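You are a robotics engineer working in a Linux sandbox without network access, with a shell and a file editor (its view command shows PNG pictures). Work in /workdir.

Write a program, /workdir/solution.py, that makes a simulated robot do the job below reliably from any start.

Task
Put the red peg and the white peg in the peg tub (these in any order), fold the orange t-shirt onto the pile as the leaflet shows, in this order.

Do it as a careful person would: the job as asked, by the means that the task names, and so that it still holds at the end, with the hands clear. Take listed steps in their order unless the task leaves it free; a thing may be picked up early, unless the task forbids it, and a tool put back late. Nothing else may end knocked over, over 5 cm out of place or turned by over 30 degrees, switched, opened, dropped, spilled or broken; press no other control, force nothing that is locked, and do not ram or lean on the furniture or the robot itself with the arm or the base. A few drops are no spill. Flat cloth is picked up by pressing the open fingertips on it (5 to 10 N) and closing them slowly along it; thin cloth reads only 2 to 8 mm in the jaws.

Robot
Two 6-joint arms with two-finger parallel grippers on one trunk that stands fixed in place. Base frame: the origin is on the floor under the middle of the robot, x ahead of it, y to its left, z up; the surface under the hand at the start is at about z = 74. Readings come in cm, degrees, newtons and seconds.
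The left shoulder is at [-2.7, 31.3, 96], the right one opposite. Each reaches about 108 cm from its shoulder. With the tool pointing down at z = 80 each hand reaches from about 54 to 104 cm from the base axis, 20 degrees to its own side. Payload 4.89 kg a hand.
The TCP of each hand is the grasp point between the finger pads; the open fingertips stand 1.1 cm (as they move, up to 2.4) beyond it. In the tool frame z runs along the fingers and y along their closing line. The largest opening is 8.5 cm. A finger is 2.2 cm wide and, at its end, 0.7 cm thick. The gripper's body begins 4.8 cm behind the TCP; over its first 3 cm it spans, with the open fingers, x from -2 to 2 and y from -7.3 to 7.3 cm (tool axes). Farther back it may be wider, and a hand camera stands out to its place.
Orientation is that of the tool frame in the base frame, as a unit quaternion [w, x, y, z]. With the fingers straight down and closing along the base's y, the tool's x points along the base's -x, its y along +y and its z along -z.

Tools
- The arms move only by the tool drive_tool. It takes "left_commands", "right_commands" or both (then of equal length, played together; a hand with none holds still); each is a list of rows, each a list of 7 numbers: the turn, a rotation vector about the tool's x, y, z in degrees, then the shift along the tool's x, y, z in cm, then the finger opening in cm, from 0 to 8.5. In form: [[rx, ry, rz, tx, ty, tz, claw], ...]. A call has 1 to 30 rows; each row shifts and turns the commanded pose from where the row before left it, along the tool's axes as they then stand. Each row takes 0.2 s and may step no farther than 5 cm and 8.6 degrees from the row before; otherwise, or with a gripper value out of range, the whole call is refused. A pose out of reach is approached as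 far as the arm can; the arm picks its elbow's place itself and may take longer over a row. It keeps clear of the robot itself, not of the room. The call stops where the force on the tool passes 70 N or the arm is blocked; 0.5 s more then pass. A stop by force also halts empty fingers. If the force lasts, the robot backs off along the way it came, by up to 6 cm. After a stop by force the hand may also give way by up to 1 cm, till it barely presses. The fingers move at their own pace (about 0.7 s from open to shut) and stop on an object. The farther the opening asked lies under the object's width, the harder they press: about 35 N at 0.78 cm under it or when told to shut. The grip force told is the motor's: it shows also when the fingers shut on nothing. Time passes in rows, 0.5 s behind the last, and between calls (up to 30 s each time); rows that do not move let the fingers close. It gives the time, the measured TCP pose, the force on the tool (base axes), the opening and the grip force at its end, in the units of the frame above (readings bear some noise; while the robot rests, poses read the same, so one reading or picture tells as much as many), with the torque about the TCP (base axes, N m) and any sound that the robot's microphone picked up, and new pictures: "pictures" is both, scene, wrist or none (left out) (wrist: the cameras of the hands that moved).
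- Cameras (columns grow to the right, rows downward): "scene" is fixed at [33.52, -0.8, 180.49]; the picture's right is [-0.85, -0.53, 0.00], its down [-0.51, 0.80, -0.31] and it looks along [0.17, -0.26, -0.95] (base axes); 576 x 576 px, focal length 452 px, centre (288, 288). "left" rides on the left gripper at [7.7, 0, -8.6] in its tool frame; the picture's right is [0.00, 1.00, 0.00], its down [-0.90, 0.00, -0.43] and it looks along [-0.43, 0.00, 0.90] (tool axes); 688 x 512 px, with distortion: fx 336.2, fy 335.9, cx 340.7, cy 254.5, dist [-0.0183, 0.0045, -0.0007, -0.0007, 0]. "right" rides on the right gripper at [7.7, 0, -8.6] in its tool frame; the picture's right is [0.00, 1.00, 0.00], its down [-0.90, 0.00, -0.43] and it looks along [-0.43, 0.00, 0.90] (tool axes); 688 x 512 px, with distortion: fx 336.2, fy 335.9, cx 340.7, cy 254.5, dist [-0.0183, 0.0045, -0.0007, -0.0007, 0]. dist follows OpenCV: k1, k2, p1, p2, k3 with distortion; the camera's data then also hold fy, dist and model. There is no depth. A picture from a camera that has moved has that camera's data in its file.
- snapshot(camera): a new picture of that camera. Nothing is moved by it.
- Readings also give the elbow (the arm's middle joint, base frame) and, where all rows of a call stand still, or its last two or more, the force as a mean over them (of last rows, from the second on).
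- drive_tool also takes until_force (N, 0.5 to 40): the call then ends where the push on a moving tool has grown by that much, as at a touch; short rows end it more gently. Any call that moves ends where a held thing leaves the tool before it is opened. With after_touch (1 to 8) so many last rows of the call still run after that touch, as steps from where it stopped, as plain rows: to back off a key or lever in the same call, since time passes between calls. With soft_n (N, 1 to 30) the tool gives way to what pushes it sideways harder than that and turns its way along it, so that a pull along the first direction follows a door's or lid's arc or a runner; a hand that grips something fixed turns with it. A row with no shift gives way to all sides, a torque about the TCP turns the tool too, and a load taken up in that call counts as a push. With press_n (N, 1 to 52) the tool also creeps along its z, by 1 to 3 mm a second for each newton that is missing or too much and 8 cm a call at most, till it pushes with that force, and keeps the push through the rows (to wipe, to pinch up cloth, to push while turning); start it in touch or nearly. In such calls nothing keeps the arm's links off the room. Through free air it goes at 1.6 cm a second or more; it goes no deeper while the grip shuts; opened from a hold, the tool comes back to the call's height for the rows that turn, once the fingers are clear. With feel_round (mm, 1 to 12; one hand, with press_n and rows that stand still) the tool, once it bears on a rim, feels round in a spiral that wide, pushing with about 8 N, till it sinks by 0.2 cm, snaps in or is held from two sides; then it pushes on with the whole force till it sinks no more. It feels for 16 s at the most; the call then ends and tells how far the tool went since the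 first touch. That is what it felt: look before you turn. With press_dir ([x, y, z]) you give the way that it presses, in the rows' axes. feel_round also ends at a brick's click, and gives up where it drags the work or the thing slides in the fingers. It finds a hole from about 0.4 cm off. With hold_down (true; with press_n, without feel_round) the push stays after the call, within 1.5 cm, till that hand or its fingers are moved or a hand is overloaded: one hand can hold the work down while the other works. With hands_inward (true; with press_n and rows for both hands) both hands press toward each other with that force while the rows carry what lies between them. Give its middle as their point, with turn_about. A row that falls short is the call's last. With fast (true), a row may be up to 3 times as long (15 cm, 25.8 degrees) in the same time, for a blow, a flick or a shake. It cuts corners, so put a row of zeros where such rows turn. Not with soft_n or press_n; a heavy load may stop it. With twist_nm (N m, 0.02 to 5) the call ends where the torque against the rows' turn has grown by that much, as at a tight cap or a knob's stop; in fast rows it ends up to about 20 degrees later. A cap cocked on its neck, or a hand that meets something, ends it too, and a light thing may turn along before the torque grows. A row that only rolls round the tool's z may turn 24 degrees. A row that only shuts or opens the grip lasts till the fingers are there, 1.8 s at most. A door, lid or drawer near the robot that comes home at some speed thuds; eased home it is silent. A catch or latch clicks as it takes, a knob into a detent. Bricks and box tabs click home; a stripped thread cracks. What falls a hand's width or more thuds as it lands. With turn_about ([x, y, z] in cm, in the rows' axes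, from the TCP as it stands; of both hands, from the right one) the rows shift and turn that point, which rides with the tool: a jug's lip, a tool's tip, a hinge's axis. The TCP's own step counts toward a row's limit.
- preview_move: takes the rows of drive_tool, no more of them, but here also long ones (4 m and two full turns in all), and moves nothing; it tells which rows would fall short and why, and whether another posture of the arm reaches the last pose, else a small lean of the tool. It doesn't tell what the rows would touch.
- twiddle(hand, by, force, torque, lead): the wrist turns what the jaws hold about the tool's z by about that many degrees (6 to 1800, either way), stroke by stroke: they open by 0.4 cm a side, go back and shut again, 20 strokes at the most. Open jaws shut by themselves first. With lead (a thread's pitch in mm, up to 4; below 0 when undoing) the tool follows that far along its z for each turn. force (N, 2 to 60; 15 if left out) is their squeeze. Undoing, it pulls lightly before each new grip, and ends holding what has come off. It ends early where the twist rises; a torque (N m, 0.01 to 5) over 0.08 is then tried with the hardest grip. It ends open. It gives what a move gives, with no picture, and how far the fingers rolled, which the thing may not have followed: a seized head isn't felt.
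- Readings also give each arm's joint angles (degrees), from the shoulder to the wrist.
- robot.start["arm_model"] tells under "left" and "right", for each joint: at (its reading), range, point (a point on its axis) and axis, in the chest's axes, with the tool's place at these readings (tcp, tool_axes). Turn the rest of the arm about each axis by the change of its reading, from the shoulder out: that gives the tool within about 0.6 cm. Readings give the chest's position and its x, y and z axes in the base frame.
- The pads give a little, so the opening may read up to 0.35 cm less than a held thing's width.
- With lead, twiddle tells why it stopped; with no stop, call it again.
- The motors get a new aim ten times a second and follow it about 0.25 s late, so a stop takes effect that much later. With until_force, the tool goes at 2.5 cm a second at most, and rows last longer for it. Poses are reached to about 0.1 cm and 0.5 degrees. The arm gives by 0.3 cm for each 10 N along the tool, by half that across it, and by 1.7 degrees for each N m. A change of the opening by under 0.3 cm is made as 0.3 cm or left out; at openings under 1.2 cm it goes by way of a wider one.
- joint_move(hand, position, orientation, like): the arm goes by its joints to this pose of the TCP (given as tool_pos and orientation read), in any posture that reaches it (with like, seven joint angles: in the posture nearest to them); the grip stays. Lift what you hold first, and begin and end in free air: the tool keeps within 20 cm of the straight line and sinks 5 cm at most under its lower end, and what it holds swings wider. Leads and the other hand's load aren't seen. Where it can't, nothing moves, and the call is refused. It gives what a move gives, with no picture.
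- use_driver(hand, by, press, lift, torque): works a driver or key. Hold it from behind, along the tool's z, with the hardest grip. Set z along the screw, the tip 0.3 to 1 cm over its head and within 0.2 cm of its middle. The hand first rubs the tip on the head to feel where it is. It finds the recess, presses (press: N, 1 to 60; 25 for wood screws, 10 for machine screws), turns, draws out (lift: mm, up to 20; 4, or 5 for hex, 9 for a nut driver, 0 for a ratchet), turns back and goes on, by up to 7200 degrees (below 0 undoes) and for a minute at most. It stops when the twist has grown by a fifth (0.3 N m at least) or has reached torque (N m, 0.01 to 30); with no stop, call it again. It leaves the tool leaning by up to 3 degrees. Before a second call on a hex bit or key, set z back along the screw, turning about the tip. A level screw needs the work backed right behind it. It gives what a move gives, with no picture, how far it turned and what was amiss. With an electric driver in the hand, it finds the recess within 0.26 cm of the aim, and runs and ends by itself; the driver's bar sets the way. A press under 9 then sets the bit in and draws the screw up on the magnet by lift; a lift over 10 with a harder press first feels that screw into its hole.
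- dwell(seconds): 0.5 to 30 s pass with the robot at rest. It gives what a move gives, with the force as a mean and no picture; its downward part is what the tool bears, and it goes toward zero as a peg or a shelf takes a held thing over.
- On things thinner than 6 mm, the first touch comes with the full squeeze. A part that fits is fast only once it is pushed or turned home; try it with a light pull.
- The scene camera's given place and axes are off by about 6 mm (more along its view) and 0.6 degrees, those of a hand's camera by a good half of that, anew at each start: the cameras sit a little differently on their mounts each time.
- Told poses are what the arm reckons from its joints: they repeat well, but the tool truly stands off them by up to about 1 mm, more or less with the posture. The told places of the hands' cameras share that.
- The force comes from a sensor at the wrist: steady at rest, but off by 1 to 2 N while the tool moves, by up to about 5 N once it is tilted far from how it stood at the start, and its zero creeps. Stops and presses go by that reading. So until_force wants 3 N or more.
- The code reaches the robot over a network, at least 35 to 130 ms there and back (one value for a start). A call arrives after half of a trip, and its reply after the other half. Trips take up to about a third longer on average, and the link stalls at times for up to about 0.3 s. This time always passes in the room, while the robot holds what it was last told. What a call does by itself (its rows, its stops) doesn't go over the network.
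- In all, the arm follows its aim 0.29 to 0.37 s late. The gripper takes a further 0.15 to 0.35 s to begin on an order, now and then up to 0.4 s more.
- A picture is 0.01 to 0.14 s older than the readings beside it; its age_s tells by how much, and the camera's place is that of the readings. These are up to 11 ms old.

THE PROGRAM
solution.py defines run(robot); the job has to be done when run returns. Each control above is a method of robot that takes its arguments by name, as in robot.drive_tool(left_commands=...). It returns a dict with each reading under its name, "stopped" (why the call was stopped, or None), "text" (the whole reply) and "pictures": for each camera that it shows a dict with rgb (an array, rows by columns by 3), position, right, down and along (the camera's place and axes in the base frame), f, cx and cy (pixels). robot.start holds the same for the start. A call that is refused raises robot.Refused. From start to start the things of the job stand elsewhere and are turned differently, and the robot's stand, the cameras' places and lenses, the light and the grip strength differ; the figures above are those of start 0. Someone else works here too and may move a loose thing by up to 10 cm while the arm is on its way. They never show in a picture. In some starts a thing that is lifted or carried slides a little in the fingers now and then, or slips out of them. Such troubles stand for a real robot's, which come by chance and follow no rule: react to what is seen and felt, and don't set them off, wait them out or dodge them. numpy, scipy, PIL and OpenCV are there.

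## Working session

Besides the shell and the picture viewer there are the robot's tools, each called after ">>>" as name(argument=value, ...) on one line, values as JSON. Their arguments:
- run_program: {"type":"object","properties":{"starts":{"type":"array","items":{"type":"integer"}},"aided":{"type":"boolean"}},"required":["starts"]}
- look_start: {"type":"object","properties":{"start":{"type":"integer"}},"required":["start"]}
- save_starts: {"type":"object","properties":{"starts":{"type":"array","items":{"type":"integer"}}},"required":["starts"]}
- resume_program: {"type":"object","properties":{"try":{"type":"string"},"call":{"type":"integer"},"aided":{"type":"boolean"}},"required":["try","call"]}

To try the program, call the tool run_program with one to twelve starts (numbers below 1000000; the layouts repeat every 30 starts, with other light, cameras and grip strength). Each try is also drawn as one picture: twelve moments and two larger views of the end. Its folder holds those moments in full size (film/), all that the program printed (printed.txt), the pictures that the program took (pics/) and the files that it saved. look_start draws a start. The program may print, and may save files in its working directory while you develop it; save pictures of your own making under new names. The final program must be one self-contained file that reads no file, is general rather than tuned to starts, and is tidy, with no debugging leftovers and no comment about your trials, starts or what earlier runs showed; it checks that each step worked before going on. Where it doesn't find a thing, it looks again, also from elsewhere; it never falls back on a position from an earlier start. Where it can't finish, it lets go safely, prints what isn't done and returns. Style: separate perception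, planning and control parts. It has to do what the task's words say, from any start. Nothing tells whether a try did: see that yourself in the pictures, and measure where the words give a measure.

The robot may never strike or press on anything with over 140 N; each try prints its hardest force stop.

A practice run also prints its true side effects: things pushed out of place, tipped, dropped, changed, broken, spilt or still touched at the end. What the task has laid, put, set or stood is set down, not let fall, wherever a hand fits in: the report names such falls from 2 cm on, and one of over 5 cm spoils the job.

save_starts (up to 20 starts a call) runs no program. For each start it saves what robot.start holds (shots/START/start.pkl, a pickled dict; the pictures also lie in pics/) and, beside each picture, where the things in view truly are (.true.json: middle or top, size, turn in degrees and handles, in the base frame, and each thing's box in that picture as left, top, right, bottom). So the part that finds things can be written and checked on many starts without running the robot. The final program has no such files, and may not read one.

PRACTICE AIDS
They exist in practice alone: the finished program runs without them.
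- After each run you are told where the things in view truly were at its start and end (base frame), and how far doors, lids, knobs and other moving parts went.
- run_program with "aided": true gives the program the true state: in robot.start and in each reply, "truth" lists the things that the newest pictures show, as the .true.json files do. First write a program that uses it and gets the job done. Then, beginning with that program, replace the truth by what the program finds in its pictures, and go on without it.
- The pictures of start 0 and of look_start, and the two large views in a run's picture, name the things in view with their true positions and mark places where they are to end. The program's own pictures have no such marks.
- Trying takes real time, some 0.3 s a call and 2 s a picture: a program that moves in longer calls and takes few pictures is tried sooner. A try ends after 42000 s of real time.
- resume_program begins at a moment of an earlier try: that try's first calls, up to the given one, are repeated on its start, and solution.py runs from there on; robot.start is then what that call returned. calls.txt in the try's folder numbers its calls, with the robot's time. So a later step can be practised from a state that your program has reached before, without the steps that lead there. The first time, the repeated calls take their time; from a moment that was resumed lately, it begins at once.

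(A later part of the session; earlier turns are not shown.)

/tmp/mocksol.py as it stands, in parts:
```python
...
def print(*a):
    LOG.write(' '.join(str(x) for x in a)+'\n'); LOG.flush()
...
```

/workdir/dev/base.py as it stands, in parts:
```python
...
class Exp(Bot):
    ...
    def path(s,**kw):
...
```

>>> run_program(starts=[361,363,366,368,371,373,376,378,381,383,386,388], aided=false)

```text
start 361: the program ran to its end; ended at 462 s after 195 calls; force stops 0; side effects: none; picture: runs/022_start361/film.png
truly, at the start (base frame, cm): red peg middle [58.4, -1.0, 79.0], turned -124.0 degrees; peg tub top [81.5, -21.1, 74.4], turned -149.0 degrees; white peg middle [60.7, -7.8, 79.0], turned -144.0 degrees; orange t-shirt middle [88.8, 22.1, 77.2], its own corners (two of the hem, then the upper outer ends) [[95.5, 17.9, 74.1], [89.1, 21.5, 74.1], [90.5, 33.0, 74.1], [88.8, 12.7, 74.1]], the middle of its top edge [83.3, 28.9, 74.5], 21% lying open; peg tub middle [81.5, -21.1, 76.5], turned -149.0 degrees; folded blue t-shirt middle [59.0, -4.5, 77.1], turned -135.0 degrees; folded blue t-shirt middle [60.0, -5.0, 75.0], turned -137.0 degrees
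truly, at the end (base frame, cm): red peg middle [80.7, -19.1, 75.2], turned -153.0 degrees; peg tub top [81.5, -21.1, 74.4], turned -149.0 degrees; white peg middle [82.2, -22.3, 75.2], turned -150.0 degrees; orange t-shirt middle [57.0, -2.3, 79.5], its own corners (two of the hem, then the upper outer ends) [[66.2, -1.0, 79.5], [63.3, -10.5, 79.2], [62.2, 0.5, 79.4], [55.7, -4.0, 80.1]], the middle of its top edge [63.9, -9.7, 79.5], 25% lying open

start 363: the program ran to its end; ended at 412 s after 183 calls; force stops 0; side effects: none; picture: runs/022_start363/film.png
truly, at the start (base frame, cm): red peg middle [61.7, -6.3, 79.0], turned -116.0 degrees; peg tub top [84.9, -23.1, 74.4], turned -109.0 degrees; white peg middle [64.9, -12.7, 79.0], turned -136.0 degrees; orange t-shirt middle [93.6, 15.5, 77.2], its own corners (two of the hem, then the upper outer ends) [[99.8, 10.7, 74.1], [93.8, 14.8, 74.1], [96.3, 26.2, 74.1], [92.7, 6.1, 74.1]], the middle of its top edge [88.7, 22.8, 74.5], 21% lying open; folded blue t-shirt middle [62.8, -9.7, 77.1], turned -127.0 degrees; folded blue t-shirt middle [64.3, -9.8, 75.0], turned -130.0 degrees; peg tub middle [84.9, -23.1, 76.5], turned -109.0 degrees
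truly, at the end (base frame, cm): red peg middle [83.4, -22.8, 75.2], turned -110.0 degrees; peg tub top [84.9, -23.1, 74.4], turned -109.0 degrees; white peg middle [86.7, -23.9, 75.2], turned -112.0 degrees; orange t-shirt middle [61.9, -8.3, 79.5], its own corners (two of the hem, then the upper outer ends) [[67.8, -9.3, 79.0], [67.9, -16.8, 79.8], [65.5, -8.4, 79.2], [60.1, -8.8, 80.0]], the middle of its top edge [70.0, -15.2, 78.7], 27% lying open

start 366: the program ran to its end; ended at 393 s after 176 calls; force stops 0; side effects: none; picture: runs/022_start366/film.png
truly, at the start (base frame, cm): red peg middle [38.3, -30.2, 79.0], turned -78.0 degrees; peg tub top [67.5, -28.8, 74.4], turned -97.0 degrees; white peg middle [44.8, -33.2, 79.0], turned -98.0 degrees; orange t-shirt middle [41.5, 5.4, 77.2], its own corners (two of the hem, then the upper outer ends) [[49.4, 4.8, 74.1], [42.1, 5.0, 74.1], [37.9, 15.8, 74.1], [45.9, -2.9, 74.1]], the middle of its top edge [33.5, 8.8, 74.5], 20% lying open; peg tub middle [67.5, -28.8, 76.5], turned -97.0 degrees; folded blue t-shirt middle [41.3, -32.1, 77.1], turned -89.0 degrees; folded blue t-shirt middle [42.3, -31.7, 75.0], turned -91.0 degrees; leaflet middle [90.2, 7.8, 87.3], turned -95.0 degrees
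truly, at the end (base frame, cm): red peg middle [66.0, -28.3, 75.2], turned -95.0 degrees; peg tub top [67.5, -28.8, 74.4], turned -97.0 degrees; white peg middle [69.4, -29.0, 75.2], turned -99.0 degrees; orange t-shirt middle [39.4, -31.7, 79.4], its own corners (two of the hem, then the upper outer ends) [[48.8, -28.6, 79.9], [49.2, -36.8, 79.0], [40.3, -29.1, 79.1], [39.0, -25.3, 79.6]], the middle of its top edge [50.8, -30.4, 80.1], 27% lying open

start 368: the program ran to its end; ended at 373 s after 169 calls; force stops 0; side effects: none; picture: runs/022_start368/film.png
truly, at the start (base frame, cm): red peg middle [58.7, -17.2, 79.0], turned -75.0 degrees; peg tub top [86.9, -18.8, 74.4], turned -75.0 degrees; white peg middle [65.3, -19.9, 79.0], turned -95.0 degrees; orange t-shirt middle [62.6, 14.4, 77.2], its own corners (two of the hem, then the upper outer ends) [[70.3, 16.5, 74.1], [63.3, 14.2, 74.1], [55.7, 23.0, 74.1], [69.6, 8.1, 74.1]], the middle of its top edge [53.9, 14.9, 74.5], 21% lying open; folded blue t-shirt middle [61.8, -19.0, 77.1], turned -86.0 degrees; folded blue t-shirt middle [63.0, -18.3, 75.0], turned -88.0 degrees
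truly, at the end (base frame, cm): red peg middle [85.7, -19.2, 75.2], turned -76.0 degrees; peg tub top [86.9, -18.8, 74.4], turned -75.0 degrees; white peg middle [89.0, -18.1, 75.2], turned -77.0 degrees; orange t-shirt middle [60.6, -18.8, 79.5], its own corners (two of the hem, then the upper outer ends) [[68.7, -13.3, 79.6], [69.0, -21.3, 80.1], [63.0, -19.2, 79.4], [64.3, -22.5, 80.1]], the middle of its top edge [70.4, -17.7, 78.3], 28% lying open

start 371: the program ran to its end; ended at 441 s after 191 calls; force stops 0; side effects: none; picture: runs/022_start371/film.png
truly, at the start (base frame, cm): red peg middle [59.7, -1.1, 79.0], turned -121.0 degrees; peg tub top [79.0, -20.6, 74.4], turned -159.0 degrees; white peg middle [62.4, -7.7, 79.0], turned -141.0 degrees; orange t-shirt middle [83.7, 16.4, 77.2], its own corners (two of the hem, then the upper outer ends) [[88.3, 9.9, 74.1], [83.8, 15.6, 74.1], [89.4, 25.8, 74.1], [80.1, 7.6, 74.1]], the middle of its top edge [81.2, 24.7, 74.5], 21% lying open; folded blue t-shirt middle [60.6, -4.6, 77.1], turned -132.0 degrees; folded blue t-shirt middle [61.8, -5.0, 75.0], turned -135.0 degrees; peg tub middle [79.0, -20.6, 76.5], turned -159.0 degrees
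truly, at the end (base frame, cm): red peg middle [78.4, -19.2, 75.2], turned -159.0 degrees; peg tub top [79.0, -20.6, 74.4], turned -159.0 degrees; white peg middle [79.8, -22.3, 75.2], turned -158.0 degrees; orange t-shirt middle [58.4, -2.7, 79.2], its own corners (two of the hem, then the upper outer ends) [[65.8, -5.9, 79.1], [62.5, -11.3, 79.1], [64.3, -2.9, 79.0], [58.2, -6.3, 79.9]], the middle of its top edge [66.0, -11.2, 78.3], 27% lying open

start 373: the program ran to its end; ended at 371 s after 176 calls; force stops 0; side effects: none; picture: runs/022_start373/film.png
truly, at the start (base frame, cm): red peg middle [67.1, -34.6, 79.0], turned -75.0 degrees; peg tub top [94.5, -36.9, 74.4], turned -102.0 degrees; white peg middle [73.8, -37.2, 79.0], turned -95.0 degrees; orange t-shirt middle [70.4, 0.4, 77.2], its own corners (two of the hem, then the upper outer ends) [[78.3, -0.1, 74.1], [71.0, 0.0, 74.1], [66.6, 10.8, 74.1], [75.0, -7.9, 74.1]], the middle of its top edge [62.3, 3.6, 74.5], 21% lying open; folded blue t-shirt middle [70.2, -36.4, 77.1], turned -85.0 degrees; folded blue t-shirt middle [71.4, -35.7, 75.0], turned -88.0 degrees
truly, at the end (base frame, cm): red peg middle [93.5, -36.4, 75.2], turned -100.0 degrees; peg tub top [94.5, -36.9, 74.4], turned -102.0 degrees; white peg middle [96.7, -37.1, 75.2], turned -102.0 degrees; orange t-shirt middle [68.7, -35.7, 79.4], its own corners (two of the hem, then the upper outer ends) [[77.7, -32.8, 79.1], [77.5, -38.7, 78.9], [69.3, -33.6, 79.4], [69.1, -36.6, 80.3]], the middle of its top edge [80.0, -33.3, 79.3], 27% lying open

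start 376: the program ran to its end; ended at 464 s after 208 calls; force stops 0; side effects: none; picture: runs/022_start376/film.png
truly, at the start (base frame, cm): red peg middle [38.0, -17.4, 79.0], turned -79.0 degrees; peg tub top [63.6, -15.8, 74.4], turned -96.0 degrees; white peg middle [44.4, -20.5, 79.0], turned -99.0 degrees; orange t-shirt middle [42.2, 24.6, 77.2], its own corners (two of the hem, then the upper outer ends) [[50.0, 23.2, 74.1], [42.8, 24.1, 74.1], [39.6, 35.3, 74.1], [45.8, 15.8, 74.1]], the middle of its top edge [34.5, 28.7, 74.5], 21% lying open; peg tub middle [63.6, -15.8, 76.5], turned -96.0 degrees; folded blue t-shirt middle [40.9, -19.4, 77.1], turned -89.0 degrees; folded blue t-shirt middle [41.9, -19.1, 75.0], turned -92.0 degrees; leaflet middle [95.2, 15.9, 87.3], turned -86.0 degrees
truly, at the end (base frame, cm): red peg middle [61.8, -15.6, 75.2], turned -94.0 degrees; peg tub top [63.6, -15.8, 74.4], turned -96.0 degrees; white peg middle [65.3, -15.9, 75.2], turned -95.0 degrees; orange t-shirt middle [38.5, -19.9, 79.6], its own corners (two of the hem, then the upper outer ends) [[45.8, -15.3, 79.1], [47.7, -23.3, 79.0], [41.3, -21.0, 79.2], [39.1, -17.1, 80.6]], the middle of its top edge [49.4, -20.9, 79.0], 25% lying open
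folding the hem up: the fingers did not get the cloth
folding the hem up: the fingers did not get the cloth

start 378: the program ran to its end; ended at 387 s after 174 calls; force stops 0; side effects: none; picture: runs/022_start378/film.png
truly, at the start (base frame, cm): red peg middle [67.1, -1.3, 79.0], turned -130.0 degrees; peg tub top [84.1, -19.7, 74.4], turned -136.0 degrees; white peg middle [68.7, -8.3, 79.0], turned -150.0 degrees; orange t-shirt middle [95.8, 18.0, 77.2], its own corners (two of the hem, then the upper outer ends) [[103.1, 14.9, 74.1], [96.3, 17.4, 74.1], [95.8, 29.1, 74.1], [97.3, 8.7, 74.1]], the middle of its top edge [89.3, 23.8, 74.5], 20% lying open; folded blue t-shirt middle [67.4, -4.9, 77.1], turned -141.0 degrees; folded blue t-shirt middle [67.9, -5.8, 75.0], turned -144.0 degrees
truly, at the end (base frame, cm): red peg middle [83.2, -18.6, 75.2], turned -135.0 degrees; peg tub top [84.1, -19.7, 74.4], turned -136.0 degrees; white peg middle [85.4, -21.2, 75.2], turned -138.0 degrees; orange t-shirt middle [67.2, -3.1, 79.5], its own corners (two of the hem, then the upper outer ends) [[73.6, -6.9, 79.4], [71.5, -12.1, 79.7], [66.0, -4.1, 78.7], [68.9, -7.5, 79.4]], the middle of its top edge [73.1, -11.9, 78.3], 27% lying open

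start 381: the program ran to its end; ended at 591 s after 246 calls; force stops 0; side effects: tee pile was pushed out of place; picture: runs/022_start381/film.png
truly, at the start (base frame, cm): red peg middle [67.6, -20.3, 79.0], turned -78.0 degrees; peg tub top [92.5, -15.1, 74.4], turned -88.0 degrees; white peg middle [74.1, -23.3, 79.0], turned -98.0 degrees; orange t-shirt middle [70.2, 14.7, 77.2], its own corners (two of the hem, then the upper outer ends) [[77.9, 16.6, 74.1], [70.9, 14.5, 74.1], [63.6, 23.5, 74.1], [77.0, 8.1, 74.1]], the middle of its top edge [61.5, 15.5, 74.5], 21% lying open; folded blue t-shirt middle [70.6, -22.3, 77.1], turned -89.0 degrees; folded blue t-shirt middle [71.6, -21.9, 75.0], turned -91.0 degrees; peg tub middle [92.5, -15.1, 76.5], turned -88.0 degrees
truly, at the end (base frame, cm): red peg middle [91.4, -14.6, 75.2], turned -91.0 degrees; peg tub top [92.5, -15.1, 74.4], turned -88.0 degrees; white peg middle [94.3, -14.8, 75.2], turned -93.0 degrees; orange t-shirt middle [69.3, -21.0, 78.1], its own corners (two of the hem, then the upper outer ends) [[73.7, -19.1, 76.2], [82.0, -21.2, 74.2], [71.6, -20.0, 78.7], [71.9, -13.2, 75.2]], the middle of its top edge [66.7, -15.4, 74.7], 23% lying open
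turning the shirt over: the fingers got more than the shirt
turning the shirt over: the left hand fell short
turning the shirt over: the fingers did not get the cloth
Not done: fold the shirt onto the pile (turning the shirt over did not work).

start 383: the program ran to its end; ended at 461 s after 192 calls; force stops 0; side effects: none; picture: runs/022_start383/film.png
truly, at the start (base frame, cm): red peg middle [51.5, -1.9, 79.0], turned -125.0 degrees; peg tub top [74.8, -17.9, 74.4], turned -122.0 degrees; white peg middle [53.7, -8.7, 79.0], turned -145.0 degrees; orange t-shirt middle [84.9, 28.8, 77.2], its own corners (two of the hem, then the upper outer ends) [[91.3, 24.1, 74.1], [85.2, 28.1, 74.1], [87.5, 39.6, 74.1], [84.2, 19.4, 74.1]], the middle of its top edge [80.0, 36.0, 74.5], 21% lying open; peg tub middle [74.8, -17.9, 76.5], turned -122.0 degrees; folded blue t-shirt middle [52.1, -5.4, 77.1], turned -136.0 degrees; folded blue t-shirt middle [53.0, -5.9, 75.0], turned -138.0 degrees
truly, at the end (base frame, cm): red peg middle [73.5, -17.2, 75.2], turned -120.0 degrees; peg tub top [74.8, -17.9, 74.4], turned -122.0 degrees; white peg middle [76.3, -19.0, 75.2], turned -120.0 degrees; orange t-shirt middle [51.0, -2.3, 79.6], its own corners (two of the hem, then the upper outer ends) [[59.7, -6.6, 78.8], [53.3, -11.5, 78.3], [55.5, -2.3, 80.1], [50.2, -2.8, 80.1]], the middle of its top edge [59.5, -10.0, 78.3], 27% lying open
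stowing the pegs: the peg is not between the fingers

start 386: the program ran to its end; ended at 378 s after 168 calls; force stops 0; side effects: none; picture: runs/022_start386/film.png
truly, at the start (base frame, cm): red peg middle [67.0, -26.0, 79.0], turned -78.0 degrees; peg tub top [92.0, -22.9, 74.4], turned -84.0 degrees; white peg middle [73.5, -29.0, 79.0], turned -98.0 degrees; orange t-shirt middle [72.9, 11.1, 77.2], its own corners (two of the hem, then the upper outer ends) [[80.2, 14.3, 74.1], [73.7, 11.0, 74.1], [64.9, 18.6, 74.1], [80.8, 5.8, 74.1]], the middle of its top edge [64.3, 10.3, 74.5], 21% lying open; folded blue t-shirt middle [70.0, -28.0, 77.1], turned -89.0 degrees; folded blue t-shirt middle [71.0, -27.6, 75.0], turned -91.0 degrees
truly, at the end (base frame, cm): red peg middle [90.7, -22.7, 75.2], turned -84.0 degrees; peg tub top [92.0, -22.9, 74.4], turned -84.0 degrees; white peg middle [94.2, -22.8, 75.2], turned -87.0 degrees; orange t-shirt middle [65.8, -23.5, 78.5], its own corners (two of the hem, then the upper outer ends) [[68.3, -8.0, 74.7], [64.0, -10.6, 74.4], [67.0, -34.8, 78.9], [69.1, -26.7, 80.0]], the middle of its top edge [78.0, -28.1, 78.3], 32% lying open
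Not done: fold the shirt onto the pile (the shirt has come unfolded).

start 388: the program ran to its end; ended at 416 s after 182 calls; force stops 0; side effects: none; picture: runs/022_start388/film.png
truly, at the start (base frame, cm): red peg middle [47.7, -20.8, 79.0], turned -72.0 degrees; peg tub top [75.9, -17.7, 74.4], turned -71.0 degrees; white peg middle [54.4, -23.1, 79.0], turned -92.0 degrees; orange t-shirt middle [49.0, 12.8, 77.2], its own corners (two of the hem, then the upper outer ends) [[57.0, 12.5, 74.1], [49.7, 12.4, 74.1], [45.0, 23.1, 74.1], [53.8, 4.6, 74.1]], the middle of its top edge [40.9, 15.9, 74.5], 21% lying open; folded blue t-shirt middle [50.8, -22.5, 77.1], turned -82.0 degrees; folded blue t-shirt middle [52.0, -21.5, 75.0], turned -85.0 degrees; peg tub middle [75.9, -17.7, 76.5], turned -71.0 degrees
truly, at the end (base frame, cm): red peg middle [74.9, -18.1, 75.2], turned -71.0 degrees; peg tub top [75.9, -17.7, 74.4], turned -71.0 degrees; white peg middle [77.8, -17.2, 75.2], turned -71.0 degrees; orange t-shirt middle [49.1, -21.0, 79.5], its own corners (two of the hem, then the upper outer ends) [[59.4, -17.9, 79.4], [57.6, -28.5, 78.8], [52.4, -18.6, 79.6], [48.8, -21.1, 79.9]], the middle of its top edge [60.2, -19.7, 78.9], 27% lying open
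```

```bash
cd /workdir; ls runs | tail -n 13; ls runs/022_start386/pics | tail -n 12; (printf '%s\n' 022_start386 022_start381 022_start361 022_start376 022_start383 022_start371 022_start366 022_start363 022_start368 022_start373 022_start378 022_start388 | OMP_NUM_THREADS=1 xargs -P2 -n1 python3 -W ignore dev/replay.py > /tmp/replay_all.txt 2>&1 &) ; python3 - <<'EOF'
import cv2,glob,numpy as np
ims=[]
for d in sorted(glob.glob('/workdir/runs/022_start*')):
    f=sorted(glob.glob(d+'/pics/*.png'))[-1]; im=cv2.imread(f)[0:330,130:560].copy(); cv2.putText(im,d[-3:]+' '+f.split('/')[-1],(5,20),0,.6,(0,0,0),2); ims.append(im)
cv2.imwrite('/workdir/pics/final022.png',np.vstack([np.hstack(ims[i:i+4]) for i in (0,4,8)]))
EOF
```

```text
020_start358
022_start361
022_start363
022_start366
022_start368
022_start371
022_start373
022_start376
022_start378
022_start381
022_start383
022_start386
022_start388
172_left.json
172_left.png
173_right.json
173_right.png
184_left.json
184_left.png
190_left.json
190_left.png
191_right.json
191_right.png
201_right.json
201_right.png
```

View /workdir/pics/final022.png

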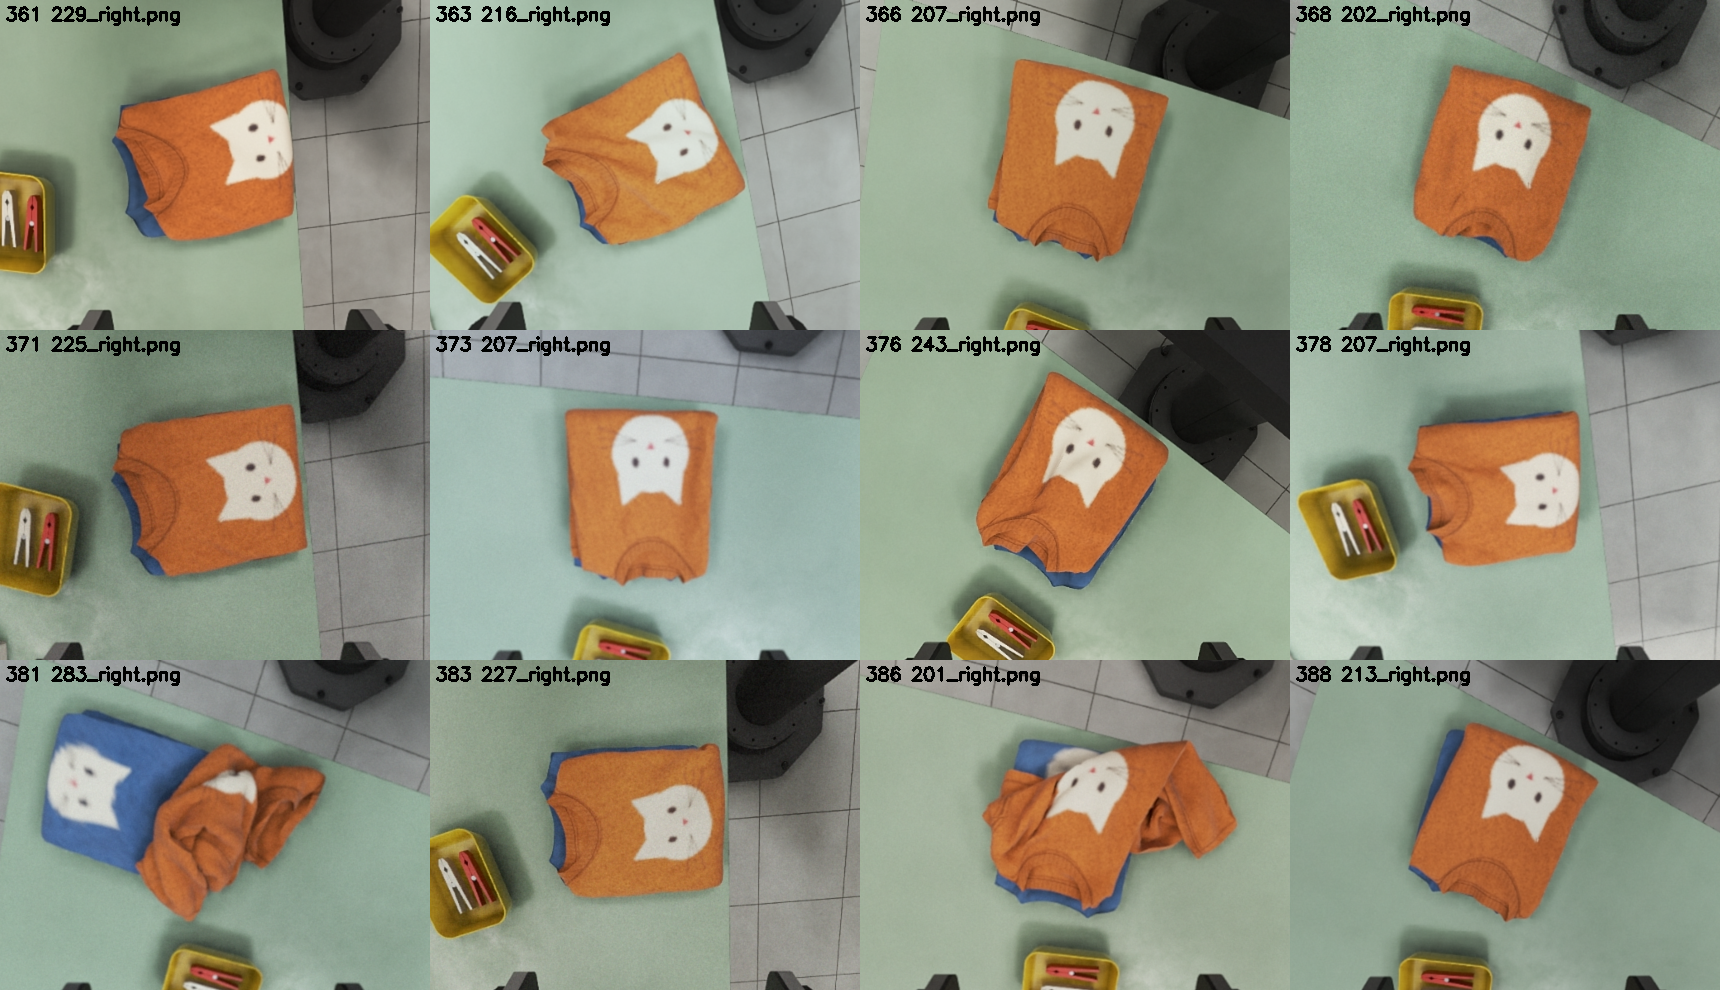

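```bash
cd /workdir; python3 - <<'EOF'
import cv2,glob,numpy as np,os
rows=[]
for s,a,b in ((386,160,202),(381,165,225)):
    fs=[f for f in sorted(glob.glob(f'/workdir/runs/022_start{s}/pics/*.png')) if a<=int(os.path.basename(f)[:3])<=b]; print(s,[os.path.basename(f) for f in fs])
    ims=[]
    for f in fs[:12]:
        im=cv2.resize(cv2.imread(f),(344,256)); cv2.putText(im,f'{s} '+os.path.basename(f),(5,18),0,.55,(0,0,0),2); ims.append(im)
    while len(ims)%5: ims.append(np.zeros((256,344,3),np.uint8))
    rows+=[np.hstack(ims[i:i+5]) for i in range(0,len(ims),5)]
cv2.imwrite('/workdir/pics/fail022.png',np.vstack(rows))
EOF
sleep 45; tail -n 14 /tmp/replay/022_start386.txt /tmp/replay/022_start381.txt | cut -c1-230
```

```text
386 ['163_right.png', '166_left.png', '172_left.png', '173_right.png', '184_left.png', '190_left.png', '191_right.png', '201_right.png']
381 ['166_left.png', '172_left.png', '173_right.png', '185_left.png', '191_left.png', '192_right.png', '202_right.png', '208_left.png', '209_right.png', '216_left.png', '217_right.png']
==> /tmp/replay/022_start386.txt <==
  plan 068_right.png cost 2.9 pen 0.0 {'l': ([9.1, 35.4, 1.0, -39.6, 3.1, -2.6], 230.0), 'r': ([24.4, 24.1, 1.0, 140.4, 6.2, -5.1], 230.0)} to [18.0, 25.7, 0.0]
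  plan 086_left.png cost 21.2 pen 0.0 {'l': ([10.4, 38.0, 0.7, -91.8, 0.0, -0.0], 178.0), 'r': ([9.6, 11.6, 0.7, 88.2, 0.0, 0.0], 178.0)} to [24.6, 25.7, 0.0]
-- side
  plan 108_left.png cost 11.3 pen 0.0 {'r': ([35.9, 8.5, 0.7, 0.9, 7.9, 5.1], 271.0), 'l': ([6.2, 10.5, 0.7, 0.9, -0.1, 5.0], 271.0)} to [25.1, 25.9, 0.9]
  meas 123_left.png [3.3, 24.7] 1.3 len 43.1 w 24.2 L [15.6, 15.7, 15.6, 15.7, 15.8, 18.0, 20.9, 18.8] R [8.6, 8.7, 8.4, 8.3, 7.9, 7.6, 7.7, 7.6]
  plan 123_left.png cost 4.7 pen 0.0 {'l': ([33.0, 45.9, 0.7, 1.5, 0.1, -5.0], 91.0), 'r': ([6.1, 39.7, 0.7, 1.5, 0.1, -5.0], 91.0)} to [24.8, 25.2, 1.5]
  meas 139_left.png [2.6, 25.4] 1.0 len 43.5 w 17.8 L [9.0, 9.2, 9.5, 9.6, 9.5, 9.2, 9.1, 8.8] R [8.8, 8.7, 8.5, 8.4, 8.1, 7.8, 7.9, 7.8]
-- hem
  meas 142_left.png [2.6, 25.6] 2.0 len 43.6 w 17.6 L [8.8, 8.8, 8.9, 9.1, 8.9, 8.5, 8.2, 8.0] R [9.0, 9.0, 9.0, 8.9, 8.7, 8.5, 8.7, 8.7]
  plan 142_left.png cost 5.8 pen 0.0 {'l': ([3.7, 32.3, 1.0, -88.0, 13.1, -3.5], 182.0), 'r': ([3.7, 18.5, 1.0, 92.0, 12.8, 4.5], 182.0)} to [10.1, 25.8, 2.0]
  meas 159_left.png [-0.4, 24.5] 4.0 len 24.2 w 17.5 L [9.2, 8.9, 8.7, 8.8, 8.0, nan, nan, nan] R [9.1, 9.0, 8.5, 8.7, 8.2, nan, nan, nan]
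-- stack
  pile [14.0, -9.9] 1.3 [22.8, 18.7] tub [36.1, -4.9]
  packet 166_left.png up False floor 0.0 [12.0, 25.4] 3.8 len 24.3 w 18.1 tips [[23.5, 5.9], [23.4, -6.3]]

==> /tmp/replay/022_start381.txt <==
  plan 067_right.png cost 1.1 pen 0.0 {'l': ([7.2, 34.9, 1.0, -50.1, 0.0, 0.0], 220.0), 'r': ([20.2, 21.1, 1.0, 129.9, -0.0, 0.0], 220.0)} to [18.0, 27.8, 0.0]
  plan 085_left.png cost 26.4 pen 0.0 {'l': ([12.0, 40.5, 0.7, -93.3, 0.0, -0.0], 177.0), 'r': ([10.5, 14.5, 0.7, 86.7, 0.0, 0.0], 177.0)} to [24.6, 27.8, 0.0]
-- side
  plan 109_left.png cost 5.3 pen 0.0 {'l': ([29.3, 10.3, 0.7, -2.6, 12.2, 4.4], 267.0), 'r': ([0.1, 16.6, 0.7, -2.6, 0.2, 5.0], 267.0)} to [19.2, 30.4, -2.6]
  meas 124_left.png [-2.1, 30.5] -1.1 len 42.4 w 23.8 L [15.8, 15.7, 15.6, 15.7, 15.8, 20.3, 23.4, 16.5] R [8.2, 8.3, 8.2, 8.1, 8.0, 8.1, 8.4, 8.7]
  plan 124_left.png cost 6.0 pen 0.0 {'l': ([29.8, 52.7, 0.7, -1.5, 3.9, -5.1], 88.0), 'r': ([0.5, 45.5, 0.7, -1.5, 15.9, -5.4], 88.0)} to [19.1, 29.9, -1.5]
  meas 140_left.png [-3.0, 30.8] -1.5 len 43.0 w 17.8 L [9.6, 9.7, 9.7, 9.6, 9.5, 9.5, 9.2, 9.3] R [8.4, 8.3, 8.1, 8.0, 7.9, 7.9, 8.2, 8.3]
-- hem
  meas 143_left.png [-2.9, 31.6] -1.9 len 42.9 w 17.6 L [8.8, 8.9, 8.9, 8.9, 8.8, 8.8, 8.6, 8.7] R [9.2, 9.1, 8.9, 8.7, 8.6, 8.6, 8.8, 8.9]
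  plan 143_left.png cost 4.5 pen 0.0 {'l': ([0.3, 38.4, 1.0, -91.9, 4.7, -8.2], 178.0), 'r': ([0.3, 24.6, 1.0, 88.1, 5.0, -0.2], 178.0)} to [6.3, 31.3, -1.9]
  meas 160_left.png [-2.3, 29.1] 2.7 len 21.6 w 17.8 L [8.9, 8.9, 8.8, 8.8, nan, nan, nan, nan] R [8.7, 9.0, 9.4, 8.6, nan, nan, nan, nan]
-- stack
  pile [14.3, -9.6] 1.3 [22.8, 19.0] tub [36.2, -2.5]
  packet 166_left.png up False floor 0.0 [7.4, 29.5] 1.7 len 21.6 w 18.2 tips [[23.6, 6.1], [23.3, -6.1]]
```

View /workdir/pics/fail022.png

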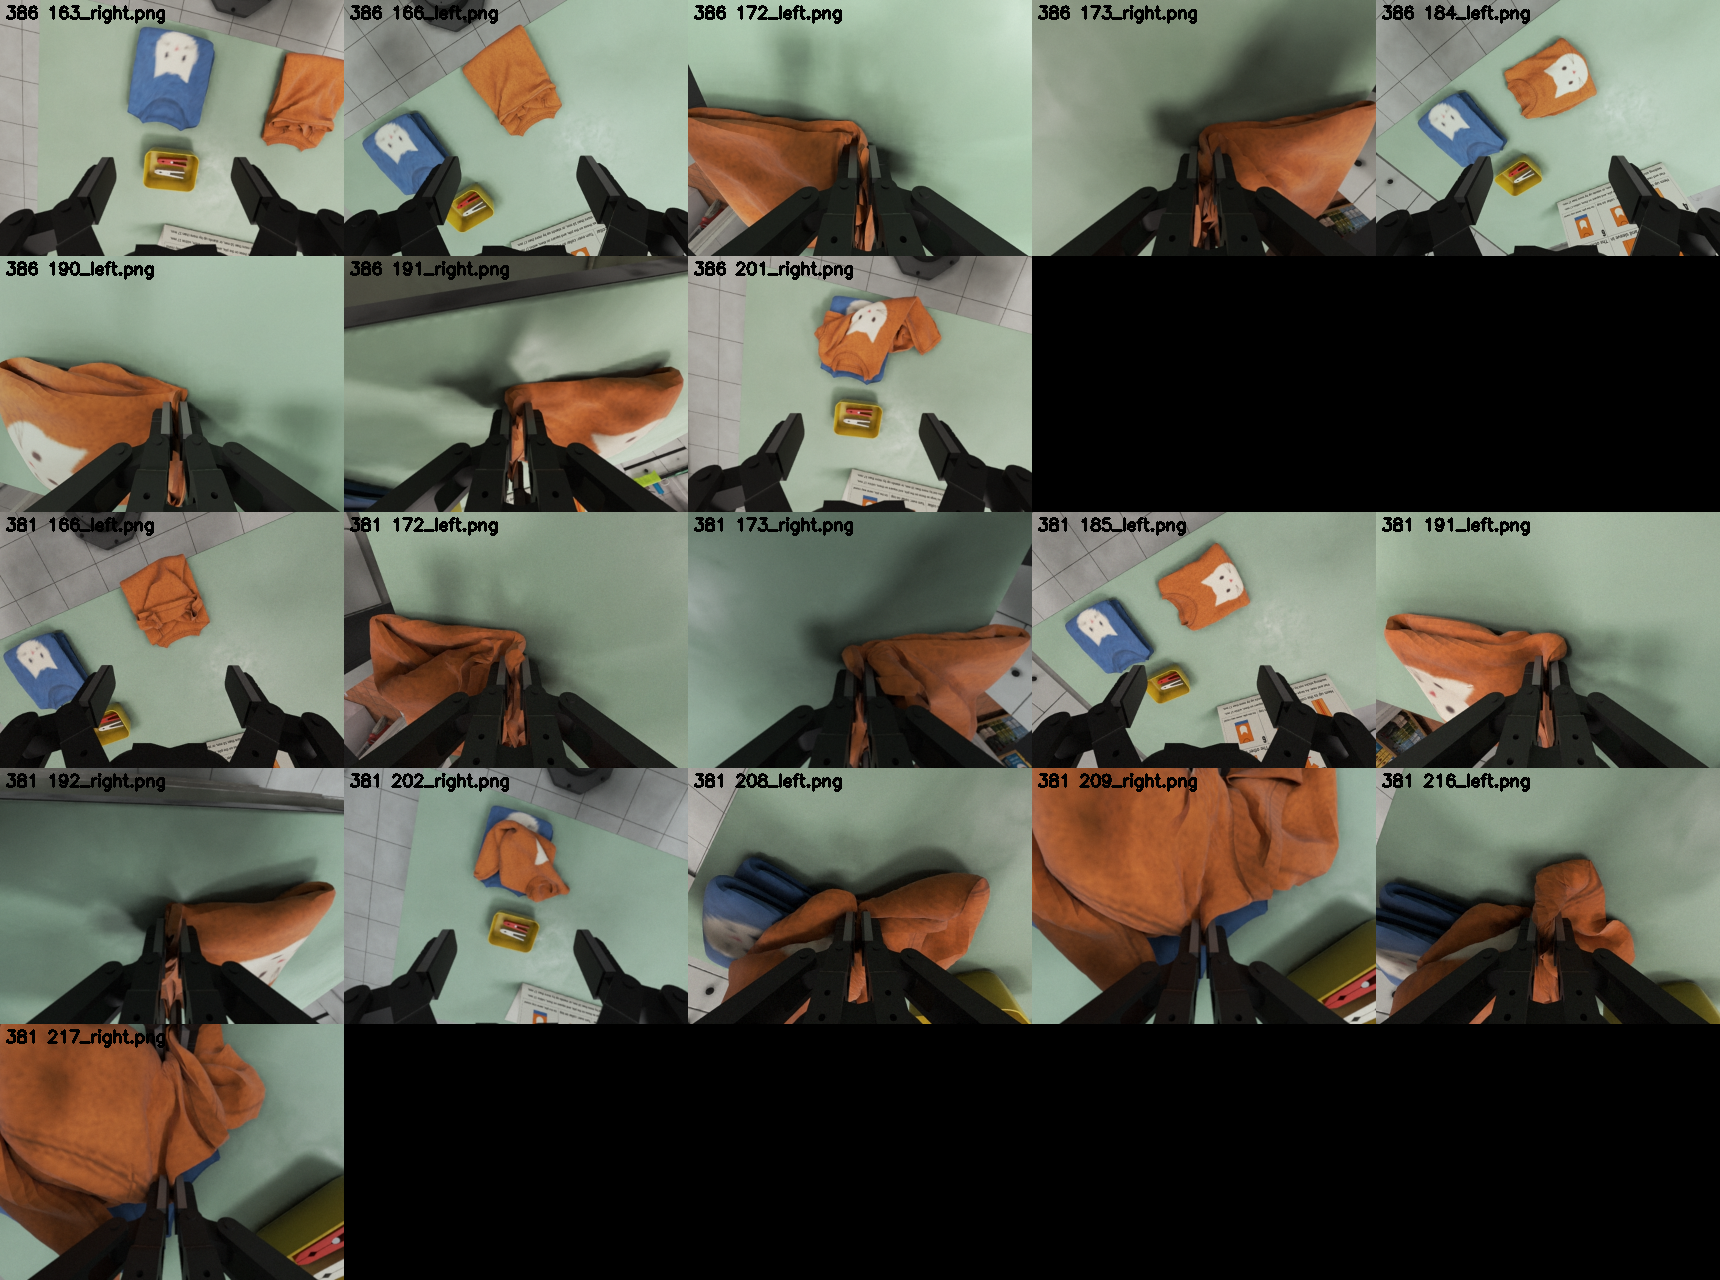

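```bash
cd /workdir; ls runs/022_start386/film runs/022_start381/film; sed -n '/^1[4-6][0-9] /p' runs/022_start386/calls.txt | tr '\n' ';'; python3 - <<'EOF'
import cv2,glob,numpy as np,os
def crop(s,n,box,k=3):
    f=glob.glob(f'/workdir/runs/022_start{s}/pics/{n:03d}_*.png')[0]; x,y=box; im=cv2.resize(cv2.imread(f)[y:y+200,x:x+220],None,fx=2.5,fy=2.5,interpolation=cv2.INTER_CUBIC); cv2.putText(im,f'{s} {n}',(5,22),0,.7,(0,0,0),2); return im
cv2.imwrite('/workdir/pics/fail022b.png',np.vstack([np.hstack([crop(386,166,(230,50)),crop(386,184,(230,50)),crop(386,201,(250,40))]),np.hstack([crop(381,166,(220,80)),crop(381,185,(240,50)),crop(381,202,(230,60))])]))
EOF
echo; tail -n 5 /tmp/replay/022_start386.txt /tmp/replay/022_start381.txt | cut -c1-230
```

```text
runs/022_start381/film:
00_0s.png
01_26s.png
02_51s.png
03_69s.png
04_100s.png
05_131s.png
06_170s.png
07_232s.png
08_325s.png
09_395s.png
10_496s.png
11_591s.png

runs/022_start386/film:
00_0s.png
01_16s.png
02_40s.png
03_58s.png
04_76s.png
05_107s.png
06_133s.png
07_165s.png
08_205s.png
09_244s.png
10_332s.png
11_378s.png
140 309.4 s drive_tool;141 309.5 s snapshot;142 309.7 s snapshot;143 315.5 s drive_tool;144 318.2 s drive_tool;145 319.8 s drive_tool;146 321.9 s drive_tool;147 324.0 s drive_tool;148 325.1 s drive_tool;149 325.6 s preview_move;150 332.4 s drive_tool;151 332.5 s snapshot;152 339.3 s preview_move;153 345.7 s drive_tool;154 347.0 s drive_tool;155 351.5 s drive_tool;156 351.7 s snapshot;157 351.8 s snapshot;158 357.8 s drive_tool;159 360.4 s drive_tool;160 363.0 s drive_tool;161 364.9 s drive_tool;162 366.1 s drive_tool;163 367.3 s drive_tool;164 367.7 s preview_move;165 374.0 s drive_tool;166 374.1 s snapshot;167 374.6 s preview_move;168 378.3 s drive_tool;
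==> /tmp/replay/022_start386.txt <==
  plan 142_left.png cost 5.8 pen 0.0 {'l': ([3.7, 32.3, 1.0, -88.0, 13.1, -3.5], 182.0), 'r': ([3.7, 18.5, 1.0, 92.0, 12.8, 4.5], 182.0)} to [10.1, 25.8, 2.0]
  meas 159_left.png [-0.4, 24.5] 4.0 len 24.2 w 17.5 L [9.2, 8.9, 8.7, 8.8, 8.0, nan, nan, nan] R [9.1, 9.0, 8.5, 8.7, 8.2, nan, nan, nan]
-- stack
  pile [14.0, -9.9] 1.3 [22.8, 18.7] tub [36.1, -4.9]
  packet 166_left.png up False floor 0.0 [12.0, 25.4] 3.8 len 24.3 w 18.1 tips [[23.5, 5.9], [23.4, -6.3]]

==> /tmp/replay/022_start381.txt <==
  plan 143_left.png cost 4.5 pen 0.0 {'l': ([0.3, 38.4, 1.0, -91.9, 4.7, -8.2], 178.0), 'r': ([0.3, 24.6, 1.0, 88.1, 5.0, -0.2], 178.0)} to [6.3, 31.3, -1.9]
  meas 160_left.png [-2.3, 29.1] 2.7 len 21.6 w 17.8 L [8.9, 8.9, 8.8, 8.8, nan, nan, nan, nan] R [8.7, 9.0, 9.4, 8.6, nan, nan, nan, nan]
-- stack
  pile [14.3, -9.6] 1.3 [22.8, 19.0] tub [36.2, -2.5]
  packet 166_left.png up False floor 0.0 [7.4, 29.5] 1.7 len 21.6 w 18.2 tips [[23.6, 6.1], [23.3, -6.1]]
```

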